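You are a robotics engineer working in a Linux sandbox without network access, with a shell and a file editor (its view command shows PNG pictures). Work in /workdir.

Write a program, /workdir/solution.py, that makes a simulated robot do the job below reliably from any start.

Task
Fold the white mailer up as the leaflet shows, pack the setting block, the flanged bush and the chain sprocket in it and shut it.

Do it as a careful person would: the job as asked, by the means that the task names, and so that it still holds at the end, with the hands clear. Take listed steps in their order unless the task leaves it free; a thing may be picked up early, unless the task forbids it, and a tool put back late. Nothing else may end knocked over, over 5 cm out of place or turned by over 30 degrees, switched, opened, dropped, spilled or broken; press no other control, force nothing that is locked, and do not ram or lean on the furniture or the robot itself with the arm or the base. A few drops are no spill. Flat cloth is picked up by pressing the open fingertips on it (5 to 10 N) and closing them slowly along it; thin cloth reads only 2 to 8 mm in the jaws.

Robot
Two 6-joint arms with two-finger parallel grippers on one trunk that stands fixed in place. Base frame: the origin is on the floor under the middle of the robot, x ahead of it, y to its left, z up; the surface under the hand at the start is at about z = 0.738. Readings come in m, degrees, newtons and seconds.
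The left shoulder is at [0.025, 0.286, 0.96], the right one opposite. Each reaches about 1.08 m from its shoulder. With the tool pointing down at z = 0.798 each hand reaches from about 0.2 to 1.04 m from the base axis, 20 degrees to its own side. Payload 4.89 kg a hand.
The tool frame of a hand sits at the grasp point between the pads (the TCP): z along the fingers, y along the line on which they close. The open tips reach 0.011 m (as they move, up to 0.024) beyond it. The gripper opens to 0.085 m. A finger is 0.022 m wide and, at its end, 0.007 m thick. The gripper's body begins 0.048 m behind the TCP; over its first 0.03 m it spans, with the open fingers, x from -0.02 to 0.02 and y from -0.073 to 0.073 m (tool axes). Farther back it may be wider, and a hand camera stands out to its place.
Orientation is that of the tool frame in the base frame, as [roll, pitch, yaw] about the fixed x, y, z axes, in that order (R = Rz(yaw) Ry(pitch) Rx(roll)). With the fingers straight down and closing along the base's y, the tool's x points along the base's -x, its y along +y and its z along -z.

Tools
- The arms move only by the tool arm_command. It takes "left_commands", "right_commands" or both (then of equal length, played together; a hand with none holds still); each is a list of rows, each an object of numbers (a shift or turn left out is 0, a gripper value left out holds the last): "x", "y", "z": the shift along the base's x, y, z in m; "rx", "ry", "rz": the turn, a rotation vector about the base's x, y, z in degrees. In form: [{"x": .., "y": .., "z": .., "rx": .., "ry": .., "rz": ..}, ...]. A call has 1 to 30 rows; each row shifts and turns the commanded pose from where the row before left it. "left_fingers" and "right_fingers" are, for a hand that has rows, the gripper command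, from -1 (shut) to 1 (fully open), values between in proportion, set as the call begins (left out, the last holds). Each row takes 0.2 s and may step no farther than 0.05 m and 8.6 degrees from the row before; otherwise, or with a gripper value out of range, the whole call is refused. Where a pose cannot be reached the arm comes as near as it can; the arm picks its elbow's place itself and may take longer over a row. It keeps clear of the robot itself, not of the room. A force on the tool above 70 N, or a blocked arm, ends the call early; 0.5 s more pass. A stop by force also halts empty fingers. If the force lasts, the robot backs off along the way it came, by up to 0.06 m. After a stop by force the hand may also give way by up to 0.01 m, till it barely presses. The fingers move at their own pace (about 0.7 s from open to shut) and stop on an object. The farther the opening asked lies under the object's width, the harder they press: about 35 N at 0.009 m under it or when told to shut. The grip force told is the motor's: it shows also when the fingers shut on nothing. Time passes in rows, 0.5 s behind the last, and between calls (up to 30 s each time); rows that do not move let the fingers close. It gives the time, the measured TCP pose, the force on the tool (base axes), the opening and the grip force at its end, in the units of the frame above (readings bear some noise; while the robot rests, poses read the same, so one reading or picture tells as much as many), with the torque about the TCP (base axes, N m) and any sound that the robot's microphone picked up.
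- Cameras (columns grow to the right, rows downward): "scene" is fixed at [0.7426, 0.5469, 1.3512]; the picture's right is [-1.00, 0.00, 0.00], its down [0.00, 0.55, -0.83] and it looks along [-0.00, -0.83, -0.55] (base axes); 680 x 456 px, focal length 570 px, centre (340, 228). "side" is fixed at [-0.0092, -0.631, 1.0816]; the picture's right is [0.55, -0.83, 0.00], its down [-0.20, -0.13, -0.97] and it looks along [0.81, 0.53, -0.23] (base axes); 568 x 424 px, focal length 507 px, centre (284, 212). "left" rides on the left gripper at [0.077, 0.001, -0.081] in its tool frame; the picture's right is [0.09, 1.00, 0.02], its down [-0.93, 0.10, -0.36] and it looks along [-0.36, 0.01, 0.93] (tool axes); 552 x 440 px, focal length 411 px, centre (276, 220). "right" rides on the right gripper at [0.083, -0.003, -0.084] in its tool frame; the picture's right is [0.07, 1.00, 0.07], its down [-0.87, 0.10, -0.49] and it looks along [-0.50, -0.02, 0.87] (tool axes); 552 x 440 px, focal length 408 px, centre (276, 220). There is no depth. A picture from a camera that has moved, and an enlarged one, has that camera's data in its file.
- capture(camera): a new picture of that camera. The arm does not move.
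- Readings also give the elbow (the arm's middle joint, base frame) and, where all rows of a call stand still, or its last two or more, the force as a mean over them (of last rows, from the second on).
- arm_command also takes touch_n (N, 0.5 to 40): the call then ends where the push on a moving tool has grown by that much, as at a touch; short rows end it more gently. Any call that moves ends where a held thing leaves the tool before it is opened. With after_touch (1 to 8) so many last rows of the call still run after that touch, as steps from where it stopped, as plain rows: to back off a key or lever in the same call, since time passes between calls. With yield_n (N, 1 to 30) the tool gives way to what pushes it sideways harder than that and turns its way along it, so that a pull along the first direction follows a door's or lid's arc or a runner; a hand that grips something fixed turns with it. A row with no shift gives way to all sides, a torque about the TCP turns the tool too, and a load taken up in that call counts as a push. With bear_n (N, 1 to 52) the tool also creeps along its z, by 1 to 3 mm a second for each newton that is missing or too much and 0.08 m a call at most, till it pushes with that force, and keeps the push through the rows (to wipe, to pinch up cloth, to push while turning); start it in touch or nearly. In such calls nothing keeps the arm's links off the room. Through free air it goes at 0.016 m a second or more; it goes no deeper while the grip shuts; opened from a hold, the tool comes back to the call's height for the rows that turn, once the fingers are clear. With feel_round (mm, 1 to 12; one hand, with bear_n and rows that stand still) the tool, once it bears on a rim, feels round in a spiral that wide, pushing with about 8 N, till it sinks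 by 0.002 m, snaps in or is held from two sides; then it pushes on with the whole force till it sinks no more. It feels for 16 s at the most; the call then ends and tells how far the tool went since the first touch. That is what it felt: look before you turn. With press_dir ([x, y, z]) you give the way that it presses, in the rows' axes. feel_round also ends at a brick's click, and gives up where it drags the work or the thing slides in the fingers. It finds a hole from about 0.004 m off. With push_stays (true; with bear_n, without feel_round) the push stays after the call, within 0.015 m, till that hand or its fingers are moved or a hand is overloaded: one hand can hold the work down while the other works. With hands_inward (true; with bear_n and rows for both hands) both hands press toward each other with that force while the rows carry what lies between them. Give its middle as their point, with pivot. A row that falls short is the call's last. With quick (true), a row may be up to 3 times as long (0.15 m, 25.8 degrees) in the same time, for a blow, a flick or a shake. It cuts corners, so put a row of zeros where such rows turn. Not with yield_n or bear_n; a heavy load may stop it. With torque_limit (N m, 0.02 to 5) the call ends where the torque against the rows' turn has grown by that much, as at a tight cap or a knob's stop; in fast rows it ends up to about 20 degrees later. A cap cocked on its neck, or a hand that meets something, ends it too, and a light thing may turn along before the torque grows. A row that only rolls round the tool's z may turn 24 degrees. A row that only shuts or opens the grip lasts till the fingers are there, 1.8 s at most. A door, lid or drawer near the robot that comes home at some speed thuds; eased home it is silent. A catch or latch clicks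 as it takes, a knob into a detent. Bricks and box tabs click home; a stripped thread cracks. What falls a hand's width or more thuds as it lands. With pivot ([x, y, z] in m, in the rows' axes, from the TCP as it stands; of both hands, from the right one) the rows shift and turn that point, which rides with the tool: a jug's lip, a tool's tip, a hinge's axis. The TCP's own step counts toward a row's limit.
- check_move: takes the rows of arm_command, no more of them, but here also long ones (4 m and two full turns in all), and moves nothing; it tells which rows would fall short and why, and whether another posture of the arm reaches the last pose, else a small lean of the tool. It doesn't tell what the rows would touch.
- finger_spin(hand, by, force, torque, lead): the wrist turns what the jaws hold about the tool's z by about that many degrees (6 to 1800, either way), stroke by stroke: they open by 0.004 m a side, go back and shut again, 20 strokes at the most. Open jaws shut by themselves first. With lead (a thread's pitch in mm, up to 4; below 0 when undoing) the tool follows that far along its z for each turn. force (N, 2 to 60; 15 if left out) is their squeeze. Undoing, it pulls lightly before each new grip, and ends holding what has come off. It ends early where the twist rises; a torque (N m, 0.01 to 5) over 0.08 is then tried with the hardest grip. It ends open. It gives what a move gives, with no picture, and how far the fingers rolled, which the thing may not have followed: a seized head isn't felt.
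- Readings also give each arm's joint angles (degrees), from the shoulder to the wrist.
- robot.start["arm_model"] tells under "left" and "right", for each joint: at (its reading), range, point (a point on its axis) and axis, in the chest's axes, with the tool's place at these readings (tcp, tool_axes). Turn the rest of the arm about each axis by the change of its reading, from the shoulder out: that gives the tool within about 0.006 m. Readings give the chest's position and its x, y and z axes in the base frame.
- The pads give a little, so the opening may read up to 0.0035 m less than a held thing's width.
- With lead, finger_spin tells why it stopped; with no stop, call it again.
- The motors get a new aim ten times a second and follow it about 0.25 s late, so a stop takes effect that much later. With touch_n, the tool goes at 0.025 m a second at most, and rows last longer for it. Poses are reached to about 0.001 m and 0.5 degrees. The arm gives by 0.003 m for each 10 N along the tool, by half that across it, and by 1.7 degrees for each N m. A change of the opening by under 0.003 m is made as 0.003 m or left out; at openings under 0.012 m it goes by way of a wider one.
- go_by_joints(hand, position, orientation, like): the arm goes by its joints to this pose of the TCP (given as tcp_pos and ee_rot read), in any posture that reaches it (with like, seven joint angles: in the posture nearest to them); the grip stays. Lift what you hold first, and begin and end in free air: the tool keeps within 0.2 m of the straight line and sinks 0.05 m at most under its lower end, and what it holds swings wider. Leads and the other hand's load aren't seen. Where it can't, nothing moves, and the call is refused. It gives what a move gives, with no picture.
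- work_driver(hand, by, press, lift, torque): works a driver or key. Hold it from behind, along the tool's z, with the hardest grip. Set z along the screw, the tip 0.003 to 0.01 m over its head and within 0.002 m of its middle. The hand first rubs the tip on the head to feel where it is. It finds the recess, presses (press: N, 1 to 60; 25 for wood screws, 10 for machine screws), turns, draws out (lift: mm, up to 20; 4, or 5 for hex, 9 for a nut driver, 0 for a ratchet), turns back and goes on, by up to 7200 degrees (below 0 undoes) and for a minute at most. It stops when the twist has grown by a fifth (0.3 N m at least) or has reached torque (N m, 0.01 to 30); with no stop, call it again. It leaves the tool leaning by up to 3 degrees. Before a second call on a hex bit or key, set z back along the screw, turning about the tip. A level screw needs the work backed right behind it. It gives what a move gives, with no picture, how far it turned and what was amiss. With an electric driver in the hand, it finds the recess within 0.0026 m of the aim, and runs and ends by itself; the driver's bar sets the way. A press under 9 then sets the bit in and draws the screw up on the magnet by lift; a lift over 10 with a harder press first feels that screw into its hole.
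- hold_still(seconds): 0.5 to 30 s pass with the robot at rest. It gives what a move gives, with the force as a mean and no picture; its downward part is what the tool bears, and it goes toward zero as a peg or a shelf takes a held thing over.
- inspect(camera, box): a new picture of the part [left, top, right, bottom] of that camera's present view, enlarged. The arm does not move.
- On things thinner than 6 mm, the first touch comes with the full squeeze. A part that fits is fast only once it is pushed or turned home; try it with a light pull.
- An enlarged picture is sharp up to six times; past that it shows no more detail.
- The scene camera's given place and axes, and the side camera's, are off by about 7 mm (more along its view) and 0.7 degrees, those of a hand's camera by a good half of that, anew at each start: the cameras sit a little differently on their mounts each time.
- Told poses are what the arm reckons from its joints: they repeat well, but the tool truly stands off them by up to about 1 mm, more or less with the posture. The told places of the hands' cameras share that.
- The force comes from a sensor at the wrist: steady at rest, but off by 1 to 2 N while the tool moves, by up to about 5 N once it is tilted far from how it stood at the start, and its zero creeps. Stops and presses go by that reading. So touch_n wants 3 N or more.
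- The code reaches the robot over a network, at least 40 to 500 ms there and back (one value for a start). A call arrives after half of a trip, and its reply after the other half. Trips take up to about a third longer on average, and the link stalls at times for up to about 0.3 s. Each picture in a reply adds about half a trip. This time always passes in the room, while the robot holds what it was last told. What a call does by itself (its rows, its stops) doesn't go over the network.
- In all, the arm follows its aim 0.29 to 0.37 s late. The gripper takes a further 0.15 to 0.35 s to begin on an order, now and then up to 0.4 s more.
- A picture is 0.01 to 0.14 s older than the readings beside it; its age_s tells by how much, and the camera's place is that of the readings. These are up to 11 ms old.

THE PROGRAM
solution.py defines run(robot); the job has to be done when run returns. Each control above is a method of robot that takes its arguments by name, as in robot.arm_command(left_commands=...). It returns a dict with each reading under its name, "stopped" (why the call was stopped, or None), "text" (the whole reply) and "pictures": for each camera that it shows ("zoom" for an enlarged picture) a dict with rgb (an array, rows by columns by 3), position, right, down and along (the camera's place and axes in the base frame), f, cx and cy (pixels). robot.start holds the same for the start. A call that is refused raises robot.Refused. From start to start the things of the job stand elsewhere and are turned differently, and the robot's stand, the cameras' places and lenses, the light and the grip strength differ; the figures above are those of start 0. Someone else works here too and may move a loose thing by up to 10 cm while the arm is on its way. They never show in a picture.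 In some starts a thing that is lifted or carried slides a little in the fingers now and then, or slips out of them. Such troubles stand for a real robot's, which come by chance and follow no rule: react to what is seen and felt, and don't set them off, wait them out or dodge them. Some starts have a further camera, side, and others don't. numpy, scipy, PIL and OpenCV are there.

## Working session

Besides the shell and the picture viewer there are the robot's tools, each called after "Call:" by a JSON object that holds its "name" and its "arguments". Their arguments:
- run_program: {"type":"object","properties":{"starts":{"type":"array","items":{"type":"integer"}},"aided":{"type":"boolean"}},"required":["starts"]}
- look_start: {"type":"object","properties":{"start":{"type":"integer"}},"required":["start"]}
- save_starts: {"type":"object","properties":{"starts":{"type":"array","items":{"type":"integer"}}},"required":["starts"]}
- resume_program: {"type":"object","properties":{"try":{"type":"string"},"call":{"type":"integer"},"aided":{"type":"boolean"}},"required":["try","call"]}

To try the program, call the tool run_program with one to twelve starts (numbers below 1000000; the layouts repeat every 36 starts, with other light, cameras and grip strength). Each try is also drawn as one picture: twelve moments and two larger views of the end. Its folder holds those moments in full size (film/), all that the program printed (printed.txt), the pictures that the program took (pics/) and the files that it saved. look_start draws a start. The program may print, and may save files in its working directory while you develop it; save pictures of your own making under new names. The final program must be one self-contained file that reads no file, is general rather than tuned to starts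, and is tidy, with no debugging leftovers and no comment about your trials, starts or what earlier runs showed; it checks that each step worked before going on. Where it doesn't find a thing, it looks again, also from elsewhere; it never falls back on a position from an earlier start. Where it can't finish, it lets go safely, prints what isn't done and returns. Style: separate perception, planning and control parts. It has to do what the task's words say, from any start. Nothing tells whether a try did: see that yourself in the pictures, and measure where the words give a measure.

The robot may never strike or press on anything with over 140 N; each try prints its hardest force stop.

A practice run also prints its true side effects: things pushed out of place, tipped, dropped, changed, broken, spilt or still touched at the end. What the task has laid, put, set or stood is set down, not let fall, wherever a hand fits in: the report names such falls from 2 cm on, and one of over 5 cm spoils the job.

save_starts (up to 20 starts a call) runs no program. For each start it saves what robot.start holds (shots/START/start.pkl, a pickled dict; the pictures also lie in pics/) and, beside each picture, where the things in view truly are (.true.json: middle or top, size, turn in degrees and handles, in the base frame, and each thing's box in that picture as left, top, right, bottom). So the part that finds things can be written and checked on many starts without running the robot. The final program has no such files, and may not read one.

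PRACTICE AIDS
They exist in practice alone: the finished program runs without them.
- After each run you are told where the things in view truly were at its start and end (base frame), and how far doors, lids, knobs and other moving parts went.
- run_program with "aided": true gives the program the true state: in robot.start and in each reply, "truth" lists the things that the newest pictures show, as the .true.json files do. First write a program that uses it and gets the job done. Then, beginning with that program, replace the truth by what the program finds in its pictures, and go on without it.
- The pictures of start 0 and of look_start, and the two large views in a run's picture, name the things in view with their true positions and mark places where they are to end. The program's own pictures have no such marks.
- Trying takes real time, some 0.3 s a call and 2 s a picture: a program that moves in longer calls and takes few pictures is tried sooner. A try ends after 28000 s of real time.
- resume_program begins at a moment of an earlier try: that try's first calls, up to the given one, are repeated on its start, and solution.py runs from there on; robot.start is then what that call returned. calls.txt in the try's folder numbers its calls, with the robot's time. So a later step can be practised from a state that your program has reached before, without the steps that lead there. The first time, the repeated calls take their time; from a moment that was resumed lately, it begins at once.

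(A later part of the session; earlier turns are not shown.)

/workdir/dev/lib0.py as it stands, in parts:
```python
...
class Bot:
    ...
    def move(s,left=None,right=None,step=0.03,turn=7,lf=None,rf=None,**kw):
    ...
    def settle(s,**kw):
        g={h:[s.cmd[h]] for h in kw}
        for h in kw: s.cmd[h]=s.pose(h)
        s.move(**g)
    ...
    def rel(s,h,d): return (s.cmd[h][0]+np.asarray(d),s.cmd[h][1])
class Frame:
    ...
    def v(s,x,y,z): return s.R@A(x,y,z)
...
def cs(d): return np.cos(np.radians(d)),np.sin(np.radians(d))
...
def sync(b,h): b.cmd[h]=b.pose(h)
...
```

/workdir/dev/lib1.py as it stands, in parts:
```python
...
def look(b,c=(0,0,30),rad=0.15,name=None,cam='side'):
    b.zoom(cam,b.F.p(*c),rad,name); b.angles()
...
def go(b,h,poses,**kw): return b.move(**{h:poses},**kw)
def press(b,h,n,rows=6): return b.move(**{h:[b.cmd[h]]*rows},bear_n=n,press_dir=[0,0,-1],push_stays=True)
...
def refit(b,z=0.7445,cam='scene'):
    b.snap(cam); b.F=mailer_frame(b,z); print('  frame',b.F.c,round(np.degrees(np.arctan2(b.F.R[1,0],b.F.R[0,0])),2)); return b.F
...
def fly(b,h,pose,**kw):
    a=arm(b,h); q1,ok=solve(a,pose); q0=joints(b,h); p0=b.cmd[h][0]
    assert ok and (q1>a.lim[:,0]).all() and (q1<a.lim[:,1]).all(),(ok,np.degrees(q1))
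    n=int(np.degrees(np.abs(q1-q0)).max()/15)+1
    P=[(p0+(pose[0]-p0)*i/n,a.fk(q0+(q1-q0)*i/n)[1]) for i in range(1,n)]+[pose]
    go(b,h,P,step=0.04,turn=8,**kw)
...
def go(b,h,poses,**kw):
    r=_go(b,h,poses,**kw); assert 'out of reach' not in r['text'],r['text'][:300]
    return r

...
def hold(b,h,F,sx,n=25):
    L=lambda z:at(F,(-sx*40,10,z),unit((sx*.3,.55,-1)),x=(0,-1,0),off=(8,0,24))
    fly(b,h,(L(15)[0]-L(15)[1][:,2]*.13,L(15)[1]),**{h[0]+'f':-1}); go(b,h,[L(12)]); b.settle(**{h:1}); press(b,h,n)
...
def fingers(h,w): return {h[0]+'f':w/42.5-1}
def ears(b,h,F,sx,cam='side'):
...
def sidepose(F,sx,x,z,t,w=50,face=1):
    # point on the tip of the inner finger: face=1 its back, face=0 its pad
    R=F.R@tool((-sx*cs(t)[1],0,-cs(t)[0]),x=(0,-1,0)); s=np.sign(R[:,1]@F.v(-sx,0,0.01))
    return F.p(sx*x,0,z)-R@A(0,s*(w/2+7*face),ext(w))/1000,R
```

View /workdir/w/a.png

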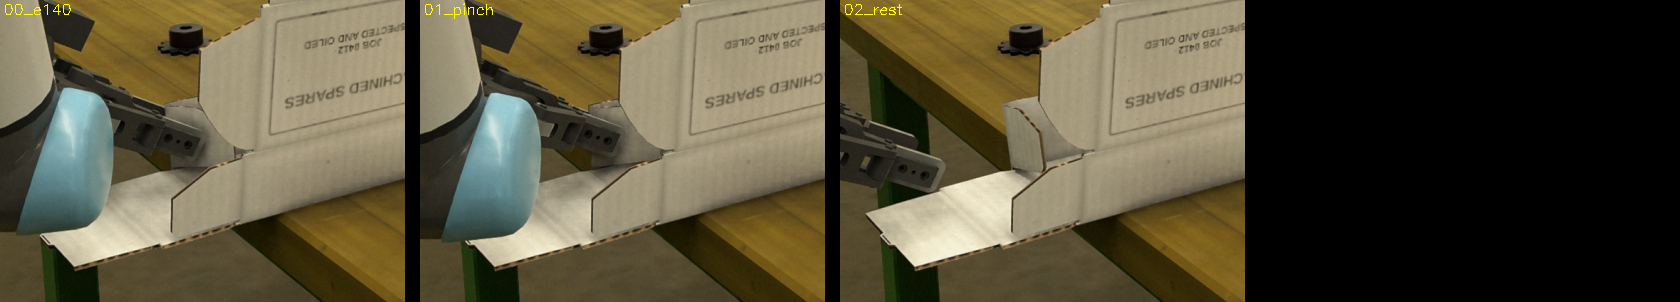

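```bash
cd /workdir && ls && cat dev/lib0.py dev/lib1.py
```

```text
dev
pics
runs
shots
solution.py
start0
w
import numpy as np, cv2, pickle, time
from scipy.spatial.transform import Rotation as Ro
np.set_printoptions(precision=4,suppress=True,linewidth=150)
def A(*a): return np.array(a,float)
def unit(v): v=np.asarray(v,float); return v/np.linalg.norm(v)
def rot(axis,deg): return Ro.from_rotvec(unit(axis)*np.radians(deg)).as_matrix()
def tool(z,x=None,y=None):
    z=unit(z)
    if y is not None:
        y=np.asarray(y,float); y=unit(y-z*(y@z)); x=np.cross(y,z)
    else:
        x=np.asarray(x,float); x=unit(x-z*(x@z)); y=np.cross(z,x)
    return np.stack([x,y,z],1)
class Bot:
    def __init__(s,robot):
        s.robot=robot; s.r=robot.start; s.cmd={}; s.T={}; s.n=0; s.dirty=set()
        for h in ('left','right'): s.cmd[h]=s.pose(h)
        s.note(robot.start)
    def note(s,r):
        for t in r.get('truth',[]) or []: s.T[t['name'].replace('white mailer ','')]=dict(t,time=r.get('time_s',s.r.get('time_s')))
    def pose(s,h): return np.array(s.r[h+'_tcp_pos']),Ro.from_euler('xyz',s.r[h+'_ee_rot'],degrees=True).as_matrix()
    def force(s,h): return np.array(s.r[h+'_force'])
    def move(s,left=None,right=None,step=0.03,turn=7,lf=None,rf=None,**kw):
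        for h in ('left','right'):
            if h in s.dirty and {'left':left,'right':right}[h] is not None: s.cmd[h]=s.pose(h); s.dirty.discard(h)
        paths={h:[s.cmd[h]]+list(p) for h,p in (('left',left),('right',right)) if p is not None}
        N=max(len(p) for p in paths.values())
        for p in paths.values(): p+= [p[-1]]*(N-len(p))
        rows={h:[] for h in paths}
        for i in range(1,N):
            D={h:(p[i][0]-p[i-1][0],np.degrees(Ro.from_matrix(p[i][1]@p[i-1][1].T).as_rotvec())) for h,p in paths.items()}
            n=int(max(max(np.linalg.norm(d)/step,np.linalg.norm(w)/turn) for d,w in D.values())-1e-6)+1
            for h,(d,w) in D.items(): rows[h]+=[dict(zip(['x','y','z','rx','ry','rz'],map(float,list(d/n)+list(w/n))))]*n
        M=len(next(iter(rows.values())))
        for k in range(0,M,30):
            a={h+'_commands':r[k:k+30] for h,r in rows.items()}
            if lf is not None: a['left_fingers']=lf
            if rf is not None: a['right_fingers']=rf
            s.r=s.robot.arm_command(**a,**kw); s.note(s.r)
            if s.r['stopped']: break
        for h,p in paths.items(): s.cmd[h]=s.pose(h) if s.r['stopped'] else p[-1]
        extra=[l for l in s.r['text'].split('\n') if not l.startswith(('left_','right_','chest','time_s','left joints','right joints','stopped'))]
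        F=getattr(s,'F',None); Q=F.R.T if F else np.eye(3)
        s.info=' '.join([(s.r['stopped'] or '')[:60],*[e[:90] for e in extra]]+[f"{h[0]}: e {np.round(Q@(s.pose(h)[0]-s.cmd[h][0])*1000,1)} F {np.round(Q@s.force(h),1)}" for h in paths])
        if (s.r['stopped'] and 'touch_n' not in kw and 'left the tool' not in s.r['stopped']) or extra: print('!!',s.r['time_s'],s.info)
        return s.r
    def settle(s,**kw):
        g={h:[s.cmd[h]] for h in kw}
        for h in kw: s.cmd[h]=s.pose(h)
        s.move(**g)
    def grip(s,h,w):
        s.r=s.robot.arm_command(**{h+'_commands':[{}],h+'_fingers':float(np.clip(w/0.0425-1,-1,1))}); return s.r
    def snap(s,cam,name=None,box=None):
        r=s.robot.capture(camera=cam) if box is None else s.robot.inspect(camera=cam,box=[int(b) for b in box])
        s.note(r); p=list(r['pictures'].values())[0]
        if name:
            cv2.imwrite(f'{s.n:02d}_{name}.png',p['rgb'][:,:,::-1]); pickle.dump(p,open(f'{s.n:02d}_{name}.pkl','wb')); s.n+=1
        s.last=r
        return p
    def zoom(s,cam,c,rad,name=None):
        if not hasattr(s,'fixed'): s.fixed={}
        if cam not in s.fixed: s.fixed[cam]=s.robot.start['pictures'][cam] if cam in s.robot.start.get('pictures',{}) else s.snap(cam)
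        p=s.fixed[cam]; q=c-p['position']; z=q@p['along']; u=q@p['right']/z*p['f']+p['cx']; v=q@p['down']/z*p['f']+p['cy']; r=rad/z*p['f']
        H,W=p['rgb'].shape[:2]
        return s.snap(cam,name,[max(0,u-r*W/H),max(0,v-r),min(W,u+r*W/H),min(H,v+r)])
    def angles(s):
        short=lambda n:''.join(w[0] for w in n.replace('white mailer ','').split())
        print(' ',getattr(s,'info',''),'|',' '.join(f"{short(t['name'])}={t['now']:.0f}" for t in sorted(s.last.get('truth',[]),key=lambda t:t['name']) if abs(t.get('now',0))>0.6),*[(*t['centre'][:2],t['yaw'],t['tilt']) for t in s.last.get('truth',[]) if t['name']=='white mailer'])
    def rel(s,h,d): return (s.cmd[h][0]+np.asarray(d),s.cmd[h][1])
class Frame:
    def __init__(s,c,yaw): s.c=np.array(c,float); s.R=rot([0,0,1],yaw)
    def p(s,x,y,z): return s.c+s.R@A(x,y,z)/1000
    def v(s,x,y,z): return s.R@A(x,y,z)
    def loc(s,p): return s.R.T@(np.array(p)-s.c)*1000
    def tip(s,p,z,x=None,y=None,ext=24):
        R=s.R@tool(z,x,y); return s.p(*p)-R[:,2]*ext/1000,R
def cs(d): return np.cos(np.radians(d)),np.sin(np.radians(d))
def mailer_frame(b,z):
    T=b.T; m=T['white mailer']; return Frame([m['centre'][0],m['centre'][1],z],m['yaw'])
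def sync(b,h): b.cmd[h]=b.pose(h)
def mailer_frame(b,z):
    T=b.T; m=T['white mailer']; t=m['time']
    ref={'front wall':(0,-51.5),'back wall':(0,51.5),'left outer wall':(-83,0),'right outer wall':(83,0)}
    P=[(np.array(v)/1000,np.array(T[k]['pivot'][:2])) for k,v in ref.items() if k in T and T[k]['time']==t]+[(np.zeros(2),np.array(m['centre'][:2]))]
    a=np.array([p[0] for p in P]); c=np.array([p[1] for p in P]); a0=a-a.mean(0); c0=c-c.mean(0)
    yaw=m['yaw']
    if len(P)>3:
        y2=np.degrees(np.arctan2((a0[:,0]*c0[:,1]-a0[:,1]*c0[:,0]).sum(),(a0*c0).sum())); yaw=yaw+np.clip((y2-yaw+180)%360-180,-.5,.5)
    o=c.mean(0)-rot([0,0,1],yaw)[:2,:2]@a.mean(0)
    return Frame([o[0],o[1],z],yaw)
def about(F,pose,pt,axis,deg):
    Q=rot(F.v(*axis),deg); c=F.p(*pt); return c+Q@(pose[0]-c),Q@pose[1]
def ext(w): return 24+np.sqrt(57**2-(w/2-6)**2)-56.7
def R2(p,q,a):
    c,s=cs(a); return p*c-q*s,p*s+q*c
def look(b,c=(0,0,30),rad=0.15,name=None,cam='side'):
    b.zoom(cam,b.F.p(*c),rad,name); b.angles()
def torque(b,h): return np.round(b.F.R.T@np.array(b.r[h+'_wrist_torque']),3)
def go(b,h,poses,**kw): return b.move(**{h:poses},**kw)
def press(b,h,n,rows=6): return b.move(**{h:[b.cmd[h]]*rows},bear_n=n,press_dir=[0,0,-1],push_stays=True)
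def where(b,h,e=24):
    p,R=b.pose(h); return np.round(b.F.loc(p+R[:,2]*e/1000),1)
def refit(b,z=0.7445,cam='scene'):
    b.snap(cam); b.F=mailer_frame(b,z); print('  frame',b.F.c,round(np.degrees(np.arctan2(b.F.R[1,0],b.F.R[0,0])),2)); return b.F
def at(F,c,z,x=None,y=None,off=(0,0,24)):
    R=F.R@tool(z,x,y); return F.p(*c)-R@A(*off)/1000,R
def tilt(az,t):
    c,s=cs(t); ca,sa=cs(az); return A(-s*ca,-s*sa,-c)
def travel(b,h,pose,**kw):
    b.r=b.robot.go_by_joints(hand=h,position=[float(v) for v in pose[0]],orientation=[float(v) for v in Ro.from_matrix(pose[1]).as_euler('xyz',degrees=True)],**kw); b.cmd[h]=b.pose(h); print('travel',b.r['time_s'],b.r[h+'_joint angles'])
class Arm:
    def __init__(s,model,chest):
        use=[0,1,3,4,5,6]
        s.q0=np.radians(np.array(model['at'])[use]); s.lim=np.radians(np.array(model['range'])[use])
        s.pt=np.array(model['point'])[use]+chest; s.ax=np.array([unit(model['axis'][i]) for i in use])
        s.tcp=np.array(model['tcp'])+chest; s.R0=np.array(model['tool_axes']).T
    def fk(s,q):
        R=np.eye(3); t=np.zeros(3); P=[]; W=[]
        for p,a,d in zip(s.pt,s.ax,q-s.q0):
            P.append(R@p+t); W.append(R@a)
            Q=cv2.Rodrigues(a*d)[0]; t=t+R@(p-Q@p); R=R@Q
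        return R@s.tcp+t,R@s.R0,np.array(P),np.array(W)
    def ik(s,pose,q,n=40):
        q=q.copy()
        for _ in range(n):
            p,R,P,W=s.fk(q); e=np.r_[pose[0]-p,0.3*cv2.Rodrigues(pose[1]@R.T)[0].ravel()]
            if np.linalg.norm(e)<2e-4: return q,True
            J=np.vstack([np.cross(W,p-P).T,0.3*W.T]); d=J.T@np.linalg.solve(J@J.T+1e-5*np.eye(6),e)
            q+=d/max(1,np.abs(d).max()/0.3)
        return q,False
def joints(b,h): return np.radians(np.array(b.r[h+'_joint angles'])[[0,1,3,4,5,6]])
def arm(b,h):
    if not hasattr(b,'arms'):
        m=b.robot.start.get('arm_model') or pickle.load(open('/workdir/shots/28/start.pkl','rb'))['arm_model']
        b.arms={k:Arm(m[k],A(0,0,0.96)) for k in m}
    return b.arms[h]
def solve(a,pose):
    p0,R0,_,_=a.fk(a.q0); z=pose[1][:,2]; ax=np.cross(R0[:,2],z); ang=np.degrees(np.arctan2(np.linalg.norm(ax),R0[:,2]@z)); q=a.q0
    for u in (0.34,0.67,1):
        q,ok=a.ik((p0+(pose[0]-p0)*u,(rot(ax,ang*u) if ang>.01 else np.eye(3))@R0),q)
    R=a.fk(q)[1]; q=q.copy(); q[5]+=np.sign(a.ax[5]@R0[:,2])*np.arctan2(R[:,1]@pose[1][:,0],R[:,0]@pose[1][:,0])
    q,ok=a.ik(pose,q); q[5]=(q[5]+np.pi)%(2*np.pi)-np.pi
    return q,ok
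def fly(b,h,pose,**kw):
    a=arm(b,h); q1,ok=solve(a,pose); q0=joints(b,h); p0=b.cmd[h][0]
    assert ok and (q1>a.lim[:,0]).all() and (q1<a.lim[:,1]).all(),(ok,np.degrees(q1))
    n=int(np.degrees(np.abs(q1-q0)).max()/15)+1
    P=[(p0+(pose[0]-p0)*i/n,a.fk(q0+(q1-q0)*i/n)[1]) for i in range(1,n)]+[pose]
    go(b,h,P,step=0.04,turn=8,**kw)
_go=go
def go(b,h,poses,**kw):
    r=_go(b,h,poses,**kw); assert 'out of reach' not in r['text'],r['text'][:300]
    return r

_go2=go
def go(b,h,poses,**kw):
    r=_go2(b,h,poses,**kw)
    if r['stopped'] and 'left the tool' in r['stopped']: r=_go2(b,h,poses,**kw)
    return r
def yaw(F): return np.degrees(np.arctan2(F.R[1,0],F.R[0,0]))
HALF=[(0,-89.5),(5.5,-91),(9.5,-95),(11,-100.5),(80.5,-100.5),(102.5,-96.5),(127.5,-82.3),(127.5,-53),(133,-53),(133,-49),(186.3,-46),(186.3,46),(133,49),(133,53),(127.5,53),(127.5,82.3),(102.5,96.5),(73,102),(85,107.8),(99,122.5),(112,145.3),(112,179.5),(73,193.3),(67.5,221),(61,236.5),(46,243)]
OUT=np.array(HALF+[(-x,y) for x,y in HALF[:0:-1]],'f4')
def slide(b,G):
    for it in range(6):
        F=refit(b); d=(yaw(G)-yaw(F)+180)%360-180; e=G.c-F.c
        if abs(d)<1.5 and np.linalg.norm(e)<0.004: break
        k=min(1,50/max(abs(d),1)); mid=Frame(F.c,yaw(F)+d*k/2); u=(mid.R.T@A(0,1,0))[:2]
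        pts={}
        for h,sg in (('left',1),('right',-1)):
            best=max(((r*cs(a)[0]-abs(a)*1.5,r,a) for r in range(70,171,10) for a in range(-25,26,5) if cv2.pointPolygonTest(OUT,tuple(map(float,R2(*(sg*r*u),a))),True)>14))
            pts[h]=R2(*(sg*best[1]*u),best[2])
        def P(h,t,z):
            H=Frame(F.c+e*t,yaw(F)+d*k*t); R=rot([0,0,1],d*k*(t-.5))@tool((0,0,-1),x=(-1,0,0))
            return H.p(*pts[h],z)+A(0,0,.024),R
        for h in pts:
            if it==0: fly(b,h,P(h,0,60),**{h[0]+'f':-1})
        b.move(**{h:[P(h,0,40),P(h,0,6)] for h in pts})
        b.move(**{h:[b.cmd[h]]*3 for h in pts},bear_n=10)
        b.move(**{h:[P(h,t,6) for t in np.linspace(0,1,8)[1:]] for h in pts},turn=5,step=0.015,bear_n=10); print(pts,b.info)
        for n in range(2):
            for h in pts: sync(b,h)
            if not b.move(**{h:[b.rel(h,A(0,0,.06))] for h in pts})['stopped']: break
        b.move(left=[b.rel('left',A(-.1,0,.05))])
    return F
def wallpose(F,front,sx,a,back=0):
    if front: c,s=cs(45); P=at(F,(sx*(66+back*c),-78-back*s,1.5),(-sx*c,s,0),x=(-sx*s,-c,0)); return about(F,P,(0,-51.5,1.5),(-1,0,0),a)
    c,s=cs(30); P=at(F,(sx*(68+back*c),99+back*s,1.5),(-sx*c,-s,0),x=(-sx*s,c,0)); return about(F,P,(0,51.5,1.5),(1,0,0),a)
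def solve2(a,pose,flip):
    q,ok=solve(a,pose)
    if flip:
        q=q.copy(); q[3]-=np.pi; q[4]*=-1; q[5]+=np.pi; q,ok=a.ik(pose,q); q[5]=(q[5]+np.pi)%(2*np.pi)-np.pi
    return q,ok
def swing(b,h,pose,flip):
    q,ok=solve2(arm(b,h),pose,flip); assert ok; d=[float(v) for v in np.degrees(q)]
    travel(b,h,pose,like=d[:2]+[0.]+d[2:]); b.cmd[h]=pose; b.settle(**{h:1})
def hold(b,h,F,sx,n=25):
    L=lambda z:at(F,(-sx*40,10,z),unit((sx*.3,.55,-1)),x=(0,-1,0),off=(8,0,24))
    fly(b,h,(L(15)[0]-L(15)[1][:,2]*.13,L(15)[1]),**{h[0]+'f':-1}); go(b,h,[L(12)]); b.settle(**{h:1}); press(b,h,n)
def earpose(F,sx,sy,phi,r=32,z=22,gap=0):
    th=80+12*cs(phi)[0]; c,s=cs(phi)
    k=9.5+gap
    x=80+r*c+k*s; y=51.5+z/np.tan(np.radians(th))-r*s+k*c
    ty=np.interp(phi,[60,160],[0,.4]) if sy>0 else 0
    return at(F,(sx*x,sy*y,z),(-sx*.85,sy*ty,-1),x=(sx,0,0),off=(0,0,18))
def earpose(F,sx,sy,phi,gap=0,w=44,r=28,z=33):
    th=np.interp(phi,[0,30,90,140],[80,89,89,85]); c,s=cs(phi)
    k=1.5+3.5*abs(c)+gap
    x=80+r*c+k*s; y=51.5+z/np.tan(np.radians(th))-r*s+k*c
    return at(F,(sx*x,sy*(y+w/2+3.5),z),(-sx*.866,0,-.5),x=(0,0,-1),off=(-11,0,ext(w)))
def fingers(h,w): return {h[0]+'f':w/42.5-1}
def ears(b,h,F,sx,cam='side'):
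    for sy in (-1,1):
        E=lambda phi,**k:earpose(F,sx,sy,phi,**k)
        P=E(0,gap=14); out=lambda P,d=.06,z=0:(P[0]+F.v(sx*d,0,z),P[1])
        if sy<0: fly(b,h,out(P,.04,.06),**fingers(h,44)); print(b.r[h+'_joint angles'])
        go(b,h,[out(P,.04),P]); b.settle(**{h:1})
        go(b,h,[E(x) for x in range(0,141,10)]); look(b,(sx*70,0,30),0.1,'e140',cam)
        go(b,h,[at(F,(sx*58,sy*49,33),(-sx*.866,0,-.5),x=(0,0,-1),off=(-11,0,24))],**fingers(h,8)); b.robot.hold_still(seconds=3); look(b,(sx*70,0,30),0.1,'pinch',cam)
        go(b,h,[E(140)]*4,**fingers(h,44)); go(b,h,[E(100),out(E(100),.06)]); look(b,(sx*70,0,30),0.1,'rest',cam)
def sidepose(F,sx,x,z,t,w=50,face=1):
    # point on the tip of the inner finger: face=1 its back, face=0 its pad
    R=F.R@tool((-sx*cs(t)[1],0,-cs(t)[0]),x=(0,-1,0)); s=np.sign(R[:,1]@F.v(-sx,0,0.01))
    return F.p(sx*x,0,z)-R@A(0,s*(w/2+7*face),ext(w))/1000,R
```

```bash
cd /workdir && cat dev/e7.py dev/e8.py w/sheet.py w/last.sh w/util.py; ls runs 2>/dev/null | tail -5; ls w
```

```text
def run(robot):
    b=Bot(robot)
    G=Frame([0.6425,-0.028,0.7445],170)
    F=slide(b,G)
    b.move(left=[b.rel('left',A(0,.1,.1))],right=[b.rel('right',A(0,-.1,.1))])
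    for h,front in (('left',1),('right',0)):
        W=lambda a,back=0:wallpose(F,front,1,a,back)
        P=W(0,90); swing(b,h,(P[0]+A(0,0,.15),P[1]),1); go(b,h,[P,W(0)],**{h[0]+'f':-.2}); b.settle(**{h:1}); print(b.r[h+'_joint angles'])
        b.grip(h,0); look(b,(50,0,30),.2,'g','scene')
        cur=0
        for a in (45,90,125,141):
            go(b,h,[W(x) for x in np.linspace(cur,a,8)[1:]]); cur=a; look(b,(0,0,50),0.2,'a%d'%a,'scene')
        print(b.r[h+'_joint angles'])
        robot.hold_still(seconds=30); robot.hold_still(seconds=30)
        go(b,h,[W(x) for x in np.linspace(cur,88,8)[1:]])
        b.grip(h,0.03); go(b,h,[W(88,90)]); go(b,h,[b.rel(h,A(-.05,.1*(2*front-1),.1))]); swing(b,h,(A(.5,.3*(2*front-1),1.0),tool((0,0,-1),x=(-1,0,0))),0); look(b,(0,30,80),0.2,'end','scene')
        F=refit(b)
def run(robot):
    b=Bot(robot)
    F=refit(b)
    hold(b,'left',F,1)
    h='right'; sx=1
    ears(b,h,F,sx)
    S=lambda *a,**k:sidepose(F,sx,*a,**k)
    go(b,h,[b.rel(h,F.v(sx*.07,0,.04))]); fly(b,h,S(215,40,55),**fingers(h,50)); go(b,h,[S(205,-18,55),S(174,-18,55)]); print(b.r[h+'_joint angles']); b.settle(right=1)
    look(b,(100,0,30),0.13,'s')
    def up(a): c,s=cs(a); return S(83+89*c+1.5*s,1.5+89*s-1.5*c,np.interp(a,[35,90],[55,35]))
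    for a0,a1 in ((-10,30),(30,60),(60,90)):
        go(b,h,[up(a) for a in np.linspace(a0,a1,6)[1:]]); look(b,(100,0,50),0.13,'u%d'%a1)
    def roll(p):
        c,s=cs(p); c2,s2=cs(p/2)
        return S(83-6*s2-33*s+1.5*c,51.5+6*c2+33*c+1.5*s,np.interp(p,[0,100],[35,0]),face=np.interp(p,[70,110],[1,0]))
    for a0,a1 in ((0,30),(30,60),(60,90),(90,120),(120,150)):
        go(b,h,[roll(a) for a in np.linspace(a0,a1,6)[1:]]); look(b,(70,0,50),0.11,'r%d'%a1)
    look(b,(70,0,30),0.1,'e','scene')
import sys,glob,cv2,numpy as np,os
runs=sorted(glob.glob('runs/*'))
d=runs[-1] if sys.argv[1]=='-' else [r for r in runs if os.path.basename(r).startswith(sys.argv[1])][-1]
pat=sys.argv[2] if len(sys.argv)>2 else '[0-9]*.png'
nc=int(sys.argv[3]) if len(sys.argv)>3 else 4
W=int(sys.argv[4]) if len(sys.argv)>4 else 450
fs=sorted(sum([glob.glob(d+'/'+p) for p in pat.split(',')],[]))
ims=[]
for f in fs:
    im=cv2.imread(f); H=int(W*0.72); k=min(W/im.shape[1],H/im.shape[0]); im=cv2.resize(im,None,fx=k,fy=k,interpolation=cv2.INTER_AREA)
    o=np.zeros((H,W,3),'u1'); o[:im.shape[0],:im.shape[1]]=im[:H,:W]
    cv2.putText(o,os.path.basename(f)[:-4],(3,14),0,.5,(0,255,255),1); ims.append(o)
while len(ims)%nc: ims.append(ims[0]*0)
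cv2.imwrite('w/a.png',np.vstack([np.hstack(ims[i:i+nc]) for i in range(0,len(ims),nc)]))
print(d,len(fs))
d=$(ls -d /workdir/runs/* | tail -1); cat $d/printed.txt | cut -c1-${1:-200}
import pickle,numpy as np,cv2,json
def start(i): return pickle.load(open(f'/workdir/shots/{i}/start.pkl','rb'))
def truth(i):
    th={}
    for c in ['scene','left','right','side']:
        for t in json.load(open(f'/workdir/shots/{i}/pics/000_{c}.true.json'))['things']: th[t['name']]=t
    return th
def topview(p,z,x0=0.45,x1=1.35,y0=-0.7,y1=0.7,S=500):
    xs=np.arange(x1,x0,-1/S); ys=np.arange(y1,y0,-1/S)
    Y,X=np.meshgrid(ys,xs); P=np.stack([X,Y,0*X+z],-1)
    q=P-p['position']; d=q@p['along']
    u=(q@p['right'])/d*p['f']+p['cx']-.5; v=(q@p['down'])/d*p['f']+p['cy']-.5
    u[d<=0]=-10
    im=cv2.remap(np.ascontiguousarray(p['rgb'][:,:,::-1]),u.astype('f4'),v.astype('f4'),cv2.INTER_LINEAR)
    for x in np.arange(np.ceil(x0*10),x1*10)/10:
        cv2.putText(im,f'{x:.1f}',(0,int((x1-x)*S)+4),0,.4,(0,255,255))
        for y in np.arange(np.ceil(y0*10),y1*10)/10: cv2.circle(im,(int((y1-y)*S),int((x1-x)*S)),1,(0,0,255),-1)
    for y in np.arange(np.ceil(y0*10),y1*10)/10: cv2.putText(im,f'{y:.1f}',(int((y1-y)*S)-12,im.shape[0]-3),0,.4,(0,255,255))
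    return im
021_start28
022_start28
023_start28
024_start28
025_start28
a.png
grip.py
last.sh
leaf.png
m0.png
m1.png
mont.py
ortho.png
ortho.py
sheet.py
tv.py
util.py
```

```bash
cd /workdir && ls runs/025_start28 runs/025_start28/film; cat runs/025_start28/printed.txt | cut -c1-300; python3 -c "
import cv2
im=cv2.imread('w/leaf.png'); print(im.shape); k=1100/im.shape[1]; cv2.imwrite('w/a.png',cv2.resize(im,None,fx=k,fy=k,interpolation=cv2.INTER_AREA))"
```

```text
runs/025_start28:
00_e140.pkl
00_e140.png
01_pinch.pkl
01_pinch.png
02_rest.pkl
02_rest.png
calls.txt
film
film.png
pics
printed.txt
solution.py

runs/025_start28/film:
00_0s.png
01_12s.png
02_23s.png
03_36s.png
04_49s.png
05_91s.png
06_129s.png
07_146s.png
08_214s.png
09_229s.png
10_242s.png
11_258s.png
  frame [ 0.6462 -0.0314  0.7445] 169.73
[54.8, 48.0, 0.0, 103.1, 187.1, 141.7, 47.3]
   r: e [0.2 0.5 0.5] F [-2.  -0.3  1.8] | bw=81 fw=82 lbe=-1 lfe=-1 rfe=133 row=-2 (0.647, -0.031, 170.0, 0)
   r: e [0.2 0.2 0. ] F [-2.8 -2.7  0.8] | bw=81 fw=90 lbe=-1 lfe=-1 rfe=163 row=-2 (0.647, -0.032, 170.0, 0)
   r: e [ 0.3  1.3 -0.1] F [-3.  -1.3  0.9] | bw=81 fw=78 lbe=-1 lfe=-1 rfe=95 row=-2 (0.647, -0.032, 170.0, 0)
!! 257.5  right hand out of reach, approached as far as the arm can: row 5 (row 5: the arm would mee r: e [ 36.3 -50.7   0.3] F [-3.3 -1.8  1.3]
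Traceback (most recent call last):
  File "solution.py", line 229, in run
    ears(b,h,F,sx)
    ~~~~^^^^^^^^^^
  File "solution.py", line 216, in ears
    go(b,h,[out(P,.04),P]); b.settle(**{h:1})
    ~~^^^^^^^^^^^^^^^^^^^^
  File "solution.py", line 157, in go
    r=_go2(b,h,poses,**kw)
  File "solution.py", line 152, in go
    r=_go(b,h,poses,**kw); assert 'out of reach' not in r['text'],r['text'][:300]
                                  ^^^^^^^^^^^^^^^^^^^^^^^^^^^^^^^
AssertionError: time_s: 257.5
left_tcp_pos: [0.6925, -0.0455, 0.7722]
left_ee_rot: [-161.4, 26.8, 88.2]
left_force: [-6.9, 3.1, 24.8]
left_still pressing with: 25
left_wrist_torque: [-0.16, 0.11, 0.12]
left_gripper_width: 0.0
left_grip_force: 22.1
left_joint angles: [17.4, 56.3, 0.0, 63.9, 107.4, 60.1, -82.2]
left_
(1350, 2040, 3)
```

View /workdir/w/a.png

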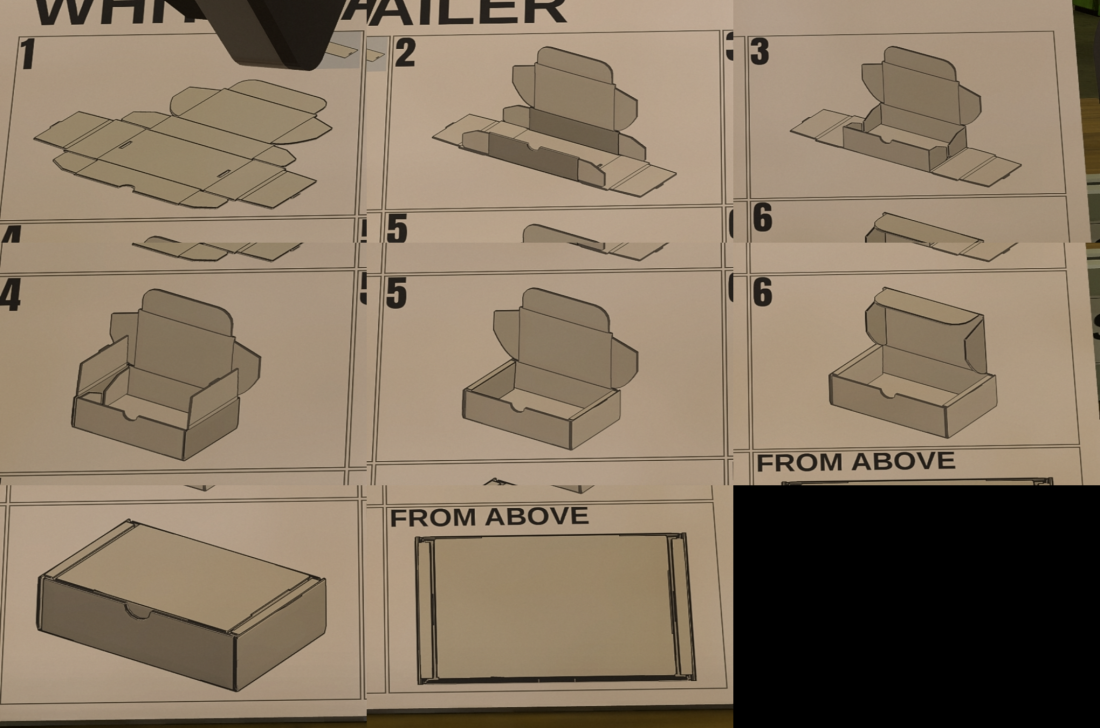

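View /workdir/runs/025_start28/film.png

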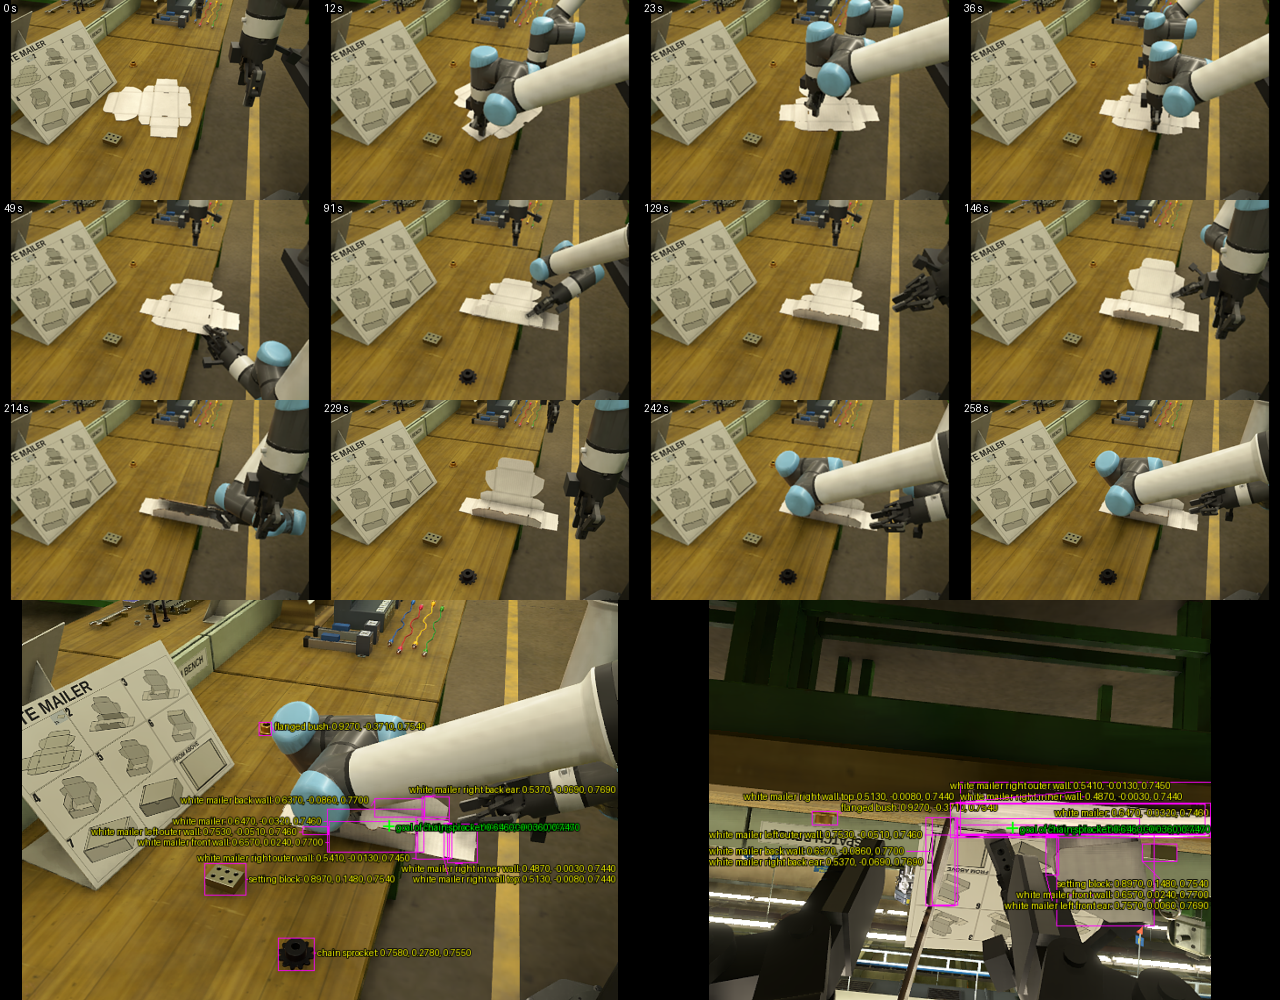

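```bash
cd /workdir && cat > dev/e9.py <<'EOF'
def run(robot):
    b=Bot(robot)
    F=refit(b)
    hold(b,'left',F,1,12)
    sync(b,'left'); b.move(left=[b.rel('left',F.v(-.085,0,0))],step=.01,bear_n=12,press_dir=[0,0,-1]); print(b.info); sync(b,'left'); press(b,'left',25)
    F=refit(b,cam='side')
    h='right'; sx=1
    ears(b,h,F,sx)
    S=lambda *a,**k:sidepose(F,sx,*a,**k)
    go(b,h,[b.rel(h,F.v(sx*.07,0,.04))]); fly(b,h,S(215,40,55),**fingers(h,50)); go(b,h,[S(205,-18,55),S(174,-18,55)]); print(b.r[h+'_joint angles']); b.settle(right=1)
    look(b,(100,0,30),0.13,'s')
    def up(a): c,s=cs(a); return S(83+89*c+1.5*s,1.5+89*s-1.5*c,np.interp(a,[35,90],[55,35]))
    for a0,a1 in ((-10,30),(30,60),(60,90)):
        go(b,h,[up(a) for a in np.linspace(a0,a1,6)[1:]]); look(b,(100,0,50),0.13,'u%d'%a1)
    def roll(p):
        c,s=cs(p); c2,s2=cs(p/2)
        return S(83-6*s2-33*s+1.5*c,51.5+6*c2+33*c+1.5*s,np.interp(p,[0,100],[35,0]),face=np.interp(p,[70,110],[1,0]))
    for a0,a1 in ((0,30),(30,60),(60,90),(90,120),(120,150)):
        go(b,h,[roll(a) for a in np.linspace(a0,a1,6)[1:]]); look(b,(70,0,50),0.11,'r%d'%a1)
    look(b,(70,0,30),0.1,'e','scene')
EOF
cat > w/mk.sh <<'EOF'
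cd /workdir; cat dev/lib0.py dev/lib1.py dev/$1.py > solution.py
EOF
sh w/mk.sh e9
```

```text
(no output)
```

Call:
{"name": "resume_program", "arguments": {"try": "023_start28", "call": 76, "aided": true}}

```text
start 28: the program crashed; ended at 246 s after 9 calls; force stops 0; side effects: spares box is still touched; picture: runs/026_start28/film.png
truly, at the start (base frame, m): white mailer middle [0.739, -0.076, 0.746], turned -87.0 degrees; setting block middle [0.897, 0.148, 0.754], turned -17.0 degrees; white mailer inside top [0.743, -0.076, 0.747], turned -87.0 degrees; flanged bush middle [0.927, -0.371, 0.754], turned -156.0 degrees; chain sprocket middle [0.758, 0.278, 0.755], turned 176.0 degrees; white mailer right inner wall middle [0.747, -0.238, 0.746], turned to 0.0 degrees (shut 90.0, open 0.0); white mailer right front ear middle [0.67, -0.182, 0.746], turned to -0.0 degrees (shut 90.0, open 0.0); white mailer right wall top middle [0.746, -0.211, 0.746], turned to -0.0 degrees (shut 90.0, open 0.0); white mailer right outer wall middle [0.744, -0.184, 0.746], turned to -0.0 degrees (shut 90.0, open 0.0); white mailer left front ear middle [0.659, 0.022, 0.746], turned to -0.0 degrees (shut 90.0, open 0.0); white mailer left inner wall middle [0.73, 0.087, 0.746], turned to 0.0 degrees (shut 90.0, open 0.0); white mailer left wall top middle [0.731, 0.06, 0.746], turned to -0.0 degrees (shut 90.0, open 0.0); white mailer right back ear middle [0.819, -0.174, 0.746], turned to 0.0 degrees (shut 90.0, open 0.0); white mailer left outer wall middle [0.733, 0.032, 0.746], turned to -0.0 degrees (shut 90.0, open 0.0); white mailer front wall middle [0.663, -0.08, 0.746], turned to 0.0 degrees (shut 90.0, open 0.0); white mailer left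 back ear middle [0.808, 0.03, 0.746], turned to 0.0 degrees (shut 90.0, open 0.0)
truly, at the end (base frame, m): white mailer middle [0.719, -0.048, 0.746], turned 170.0 degrees; setting block middle [0.897, 0.148, 0.754], turned -17.0 degrees; white mailer inside top [0.719, -0.051, 0.747], turned 170.0 degrees; flanged bush middle [0.927, -0.371, 0.754], turned -156.0 degrees; chain sprocket middle [0.758, 0.278, 0.755], turned 176.0 degrees; white mailer left outer wall middle [0.826, -0.067, 0.746], turned to 0.0 degrees (shut 90.0, open 0.0); white mailer left back ear middle [0.809, -0.123, 0.768], turned to -1.3 degrees (shut 90.0, open 0.0); white mailer left front ear middle [0.83, -0.011, 0.769], turned to -1.2 degrees (shut 90.0, open 0.0); white mailer back wall middle [0.709, -0.105, 0.77], turned to 74.8 degrees (shut 90.0, open 0.0); white mailer left wall top middle [0.853, -0.072, 0.746], turned to 0.1 degrees (shut 90.0, open 0.0); white mailer front wall middle [0.729, 0.007, 0.77], turned to 80.1 degrees (shut 90.0, open 0.0); white mailer left lid wing middle [0.793, -0.14, 0.843], turned to 0.1 degrees (shut 90.0, open 0.0); white mailer left inner wall middle [0.88, -0.077, 0.746], turned to 0.2 degrees (shut 90.0, open 0.0); white mailer right lid wing middle [0.617, -0.108, 0.842], turned to -0.9 degrees (shut 90.0, open 0.0); white mailer lid middle [0.705, -0.124, 0.841], turned to -0.1 degrees (shut 90.0, open 0.0); white mailer right inner wall middle [0.559, -0.018, 0.746], turned to 0.0 degrees (shut 90.0, open 0.0)
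truly, parts that move: white mailer right inner wall turns from 90 (shut) to 0 (open) degrees: 0 at the start, 0 to 0 on the way, 0 at the end; white mailer right front ear turns from 90 (shut) to 0 (open) degrees: -0 at the start, -1.4 to -0 on the way, -1.4 at the end; white mailer right wall top turns from 90 (shut) to 0 (open) degrees: -0 at the start, -0 to -0 on the way, -0 at the end; white mailer right outer wall turns from 90 (shut) to 0 (open) degrees: -0 at the start, -1.7 to 0.1 on the way, 0.1 at the end; white mailer left front ear turns from 90 (shut) to 0 (open) degrees: -0 at the start, -1.2 to -0 on the way, -1.2 at the end; white mailer left inner wall turns from 90 (shut) to 0 (open) degrees: 0 at the start, 0 to 0.2 on the way, 0.2 at the end; white mailer left wall top turns from 90 (shut) to 0 (open) degrees: -0 at the start, -0 to 0.1 on the way, 0.1 at the end; white mailer right back ear turns from 90 (shut) to 0 (open) degrees: 0 at the start, -1.3 to 0 on the way, -1.3 at the end
  frame [ 0.6462 -0.0314  0.7445] 169.73
 l: e [ 0.8  0.7 -0.3] F [ 7.4 -2.6 12.6]
  frame [ 0.7192 -0.0474  0.7445] 169.5
!! 245.5  right hand out of reach, approached as far as the arm can: row 9 (row 9: the arm would mee r: e [ -1.1 119.3  49.3] F [-1.9 -1.3  0.4]
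Traceback (most recent call last):
  File "solution.py", line 231, in run
    ears(b,h,F,sx)
    ~~~~^^^^^^^^^^
  File "solution.py", line 215, in ears
    if sy<0: fly(b,h,out(P,.04,.06),**fingers(h,44)); print(b.r[h+'_joint angles'])
             ~~~^^^^^^^^^^^^^^^^^^^^^^^^^^^^^^^^^^^^
  File "solution.py", line 149, in fly
    go(b,h,P,step=0.04,turn=8,**kw)
    ~~^^^^^^^^^^^^^^^^^^^^^^^^^^^^^
  File "solution.py", line 157, in go
    r=_go2(b,h,poses,**kw)
  File "solution.py", line 152, in go
    r=_go(b,h,poses,**kw); assert 'out of reach' not in r['text'],r['text'][:300]
                                  ^^^^^^^^^^^^^^^^^^^^^^^^^^^^^^^
AssertionError: time_s: 245.5
left_tcp_pos: [0.7751, -0.0619, 0.7718]
left_ee_rot: [-161.2, 26.4, 88.2]
left_force: [-7.9, 3.6, 23.3]
left_still pressing with: 25
left_wrist_torque: [-0.16, 0.08, 0.15]
left_gripper_width: 0.0
left_grip_force: 22.2
left_joint angles: [16.9, 69.9, 0.0, 35.9, 92.4, 60.6, -82.8]
left_e
```

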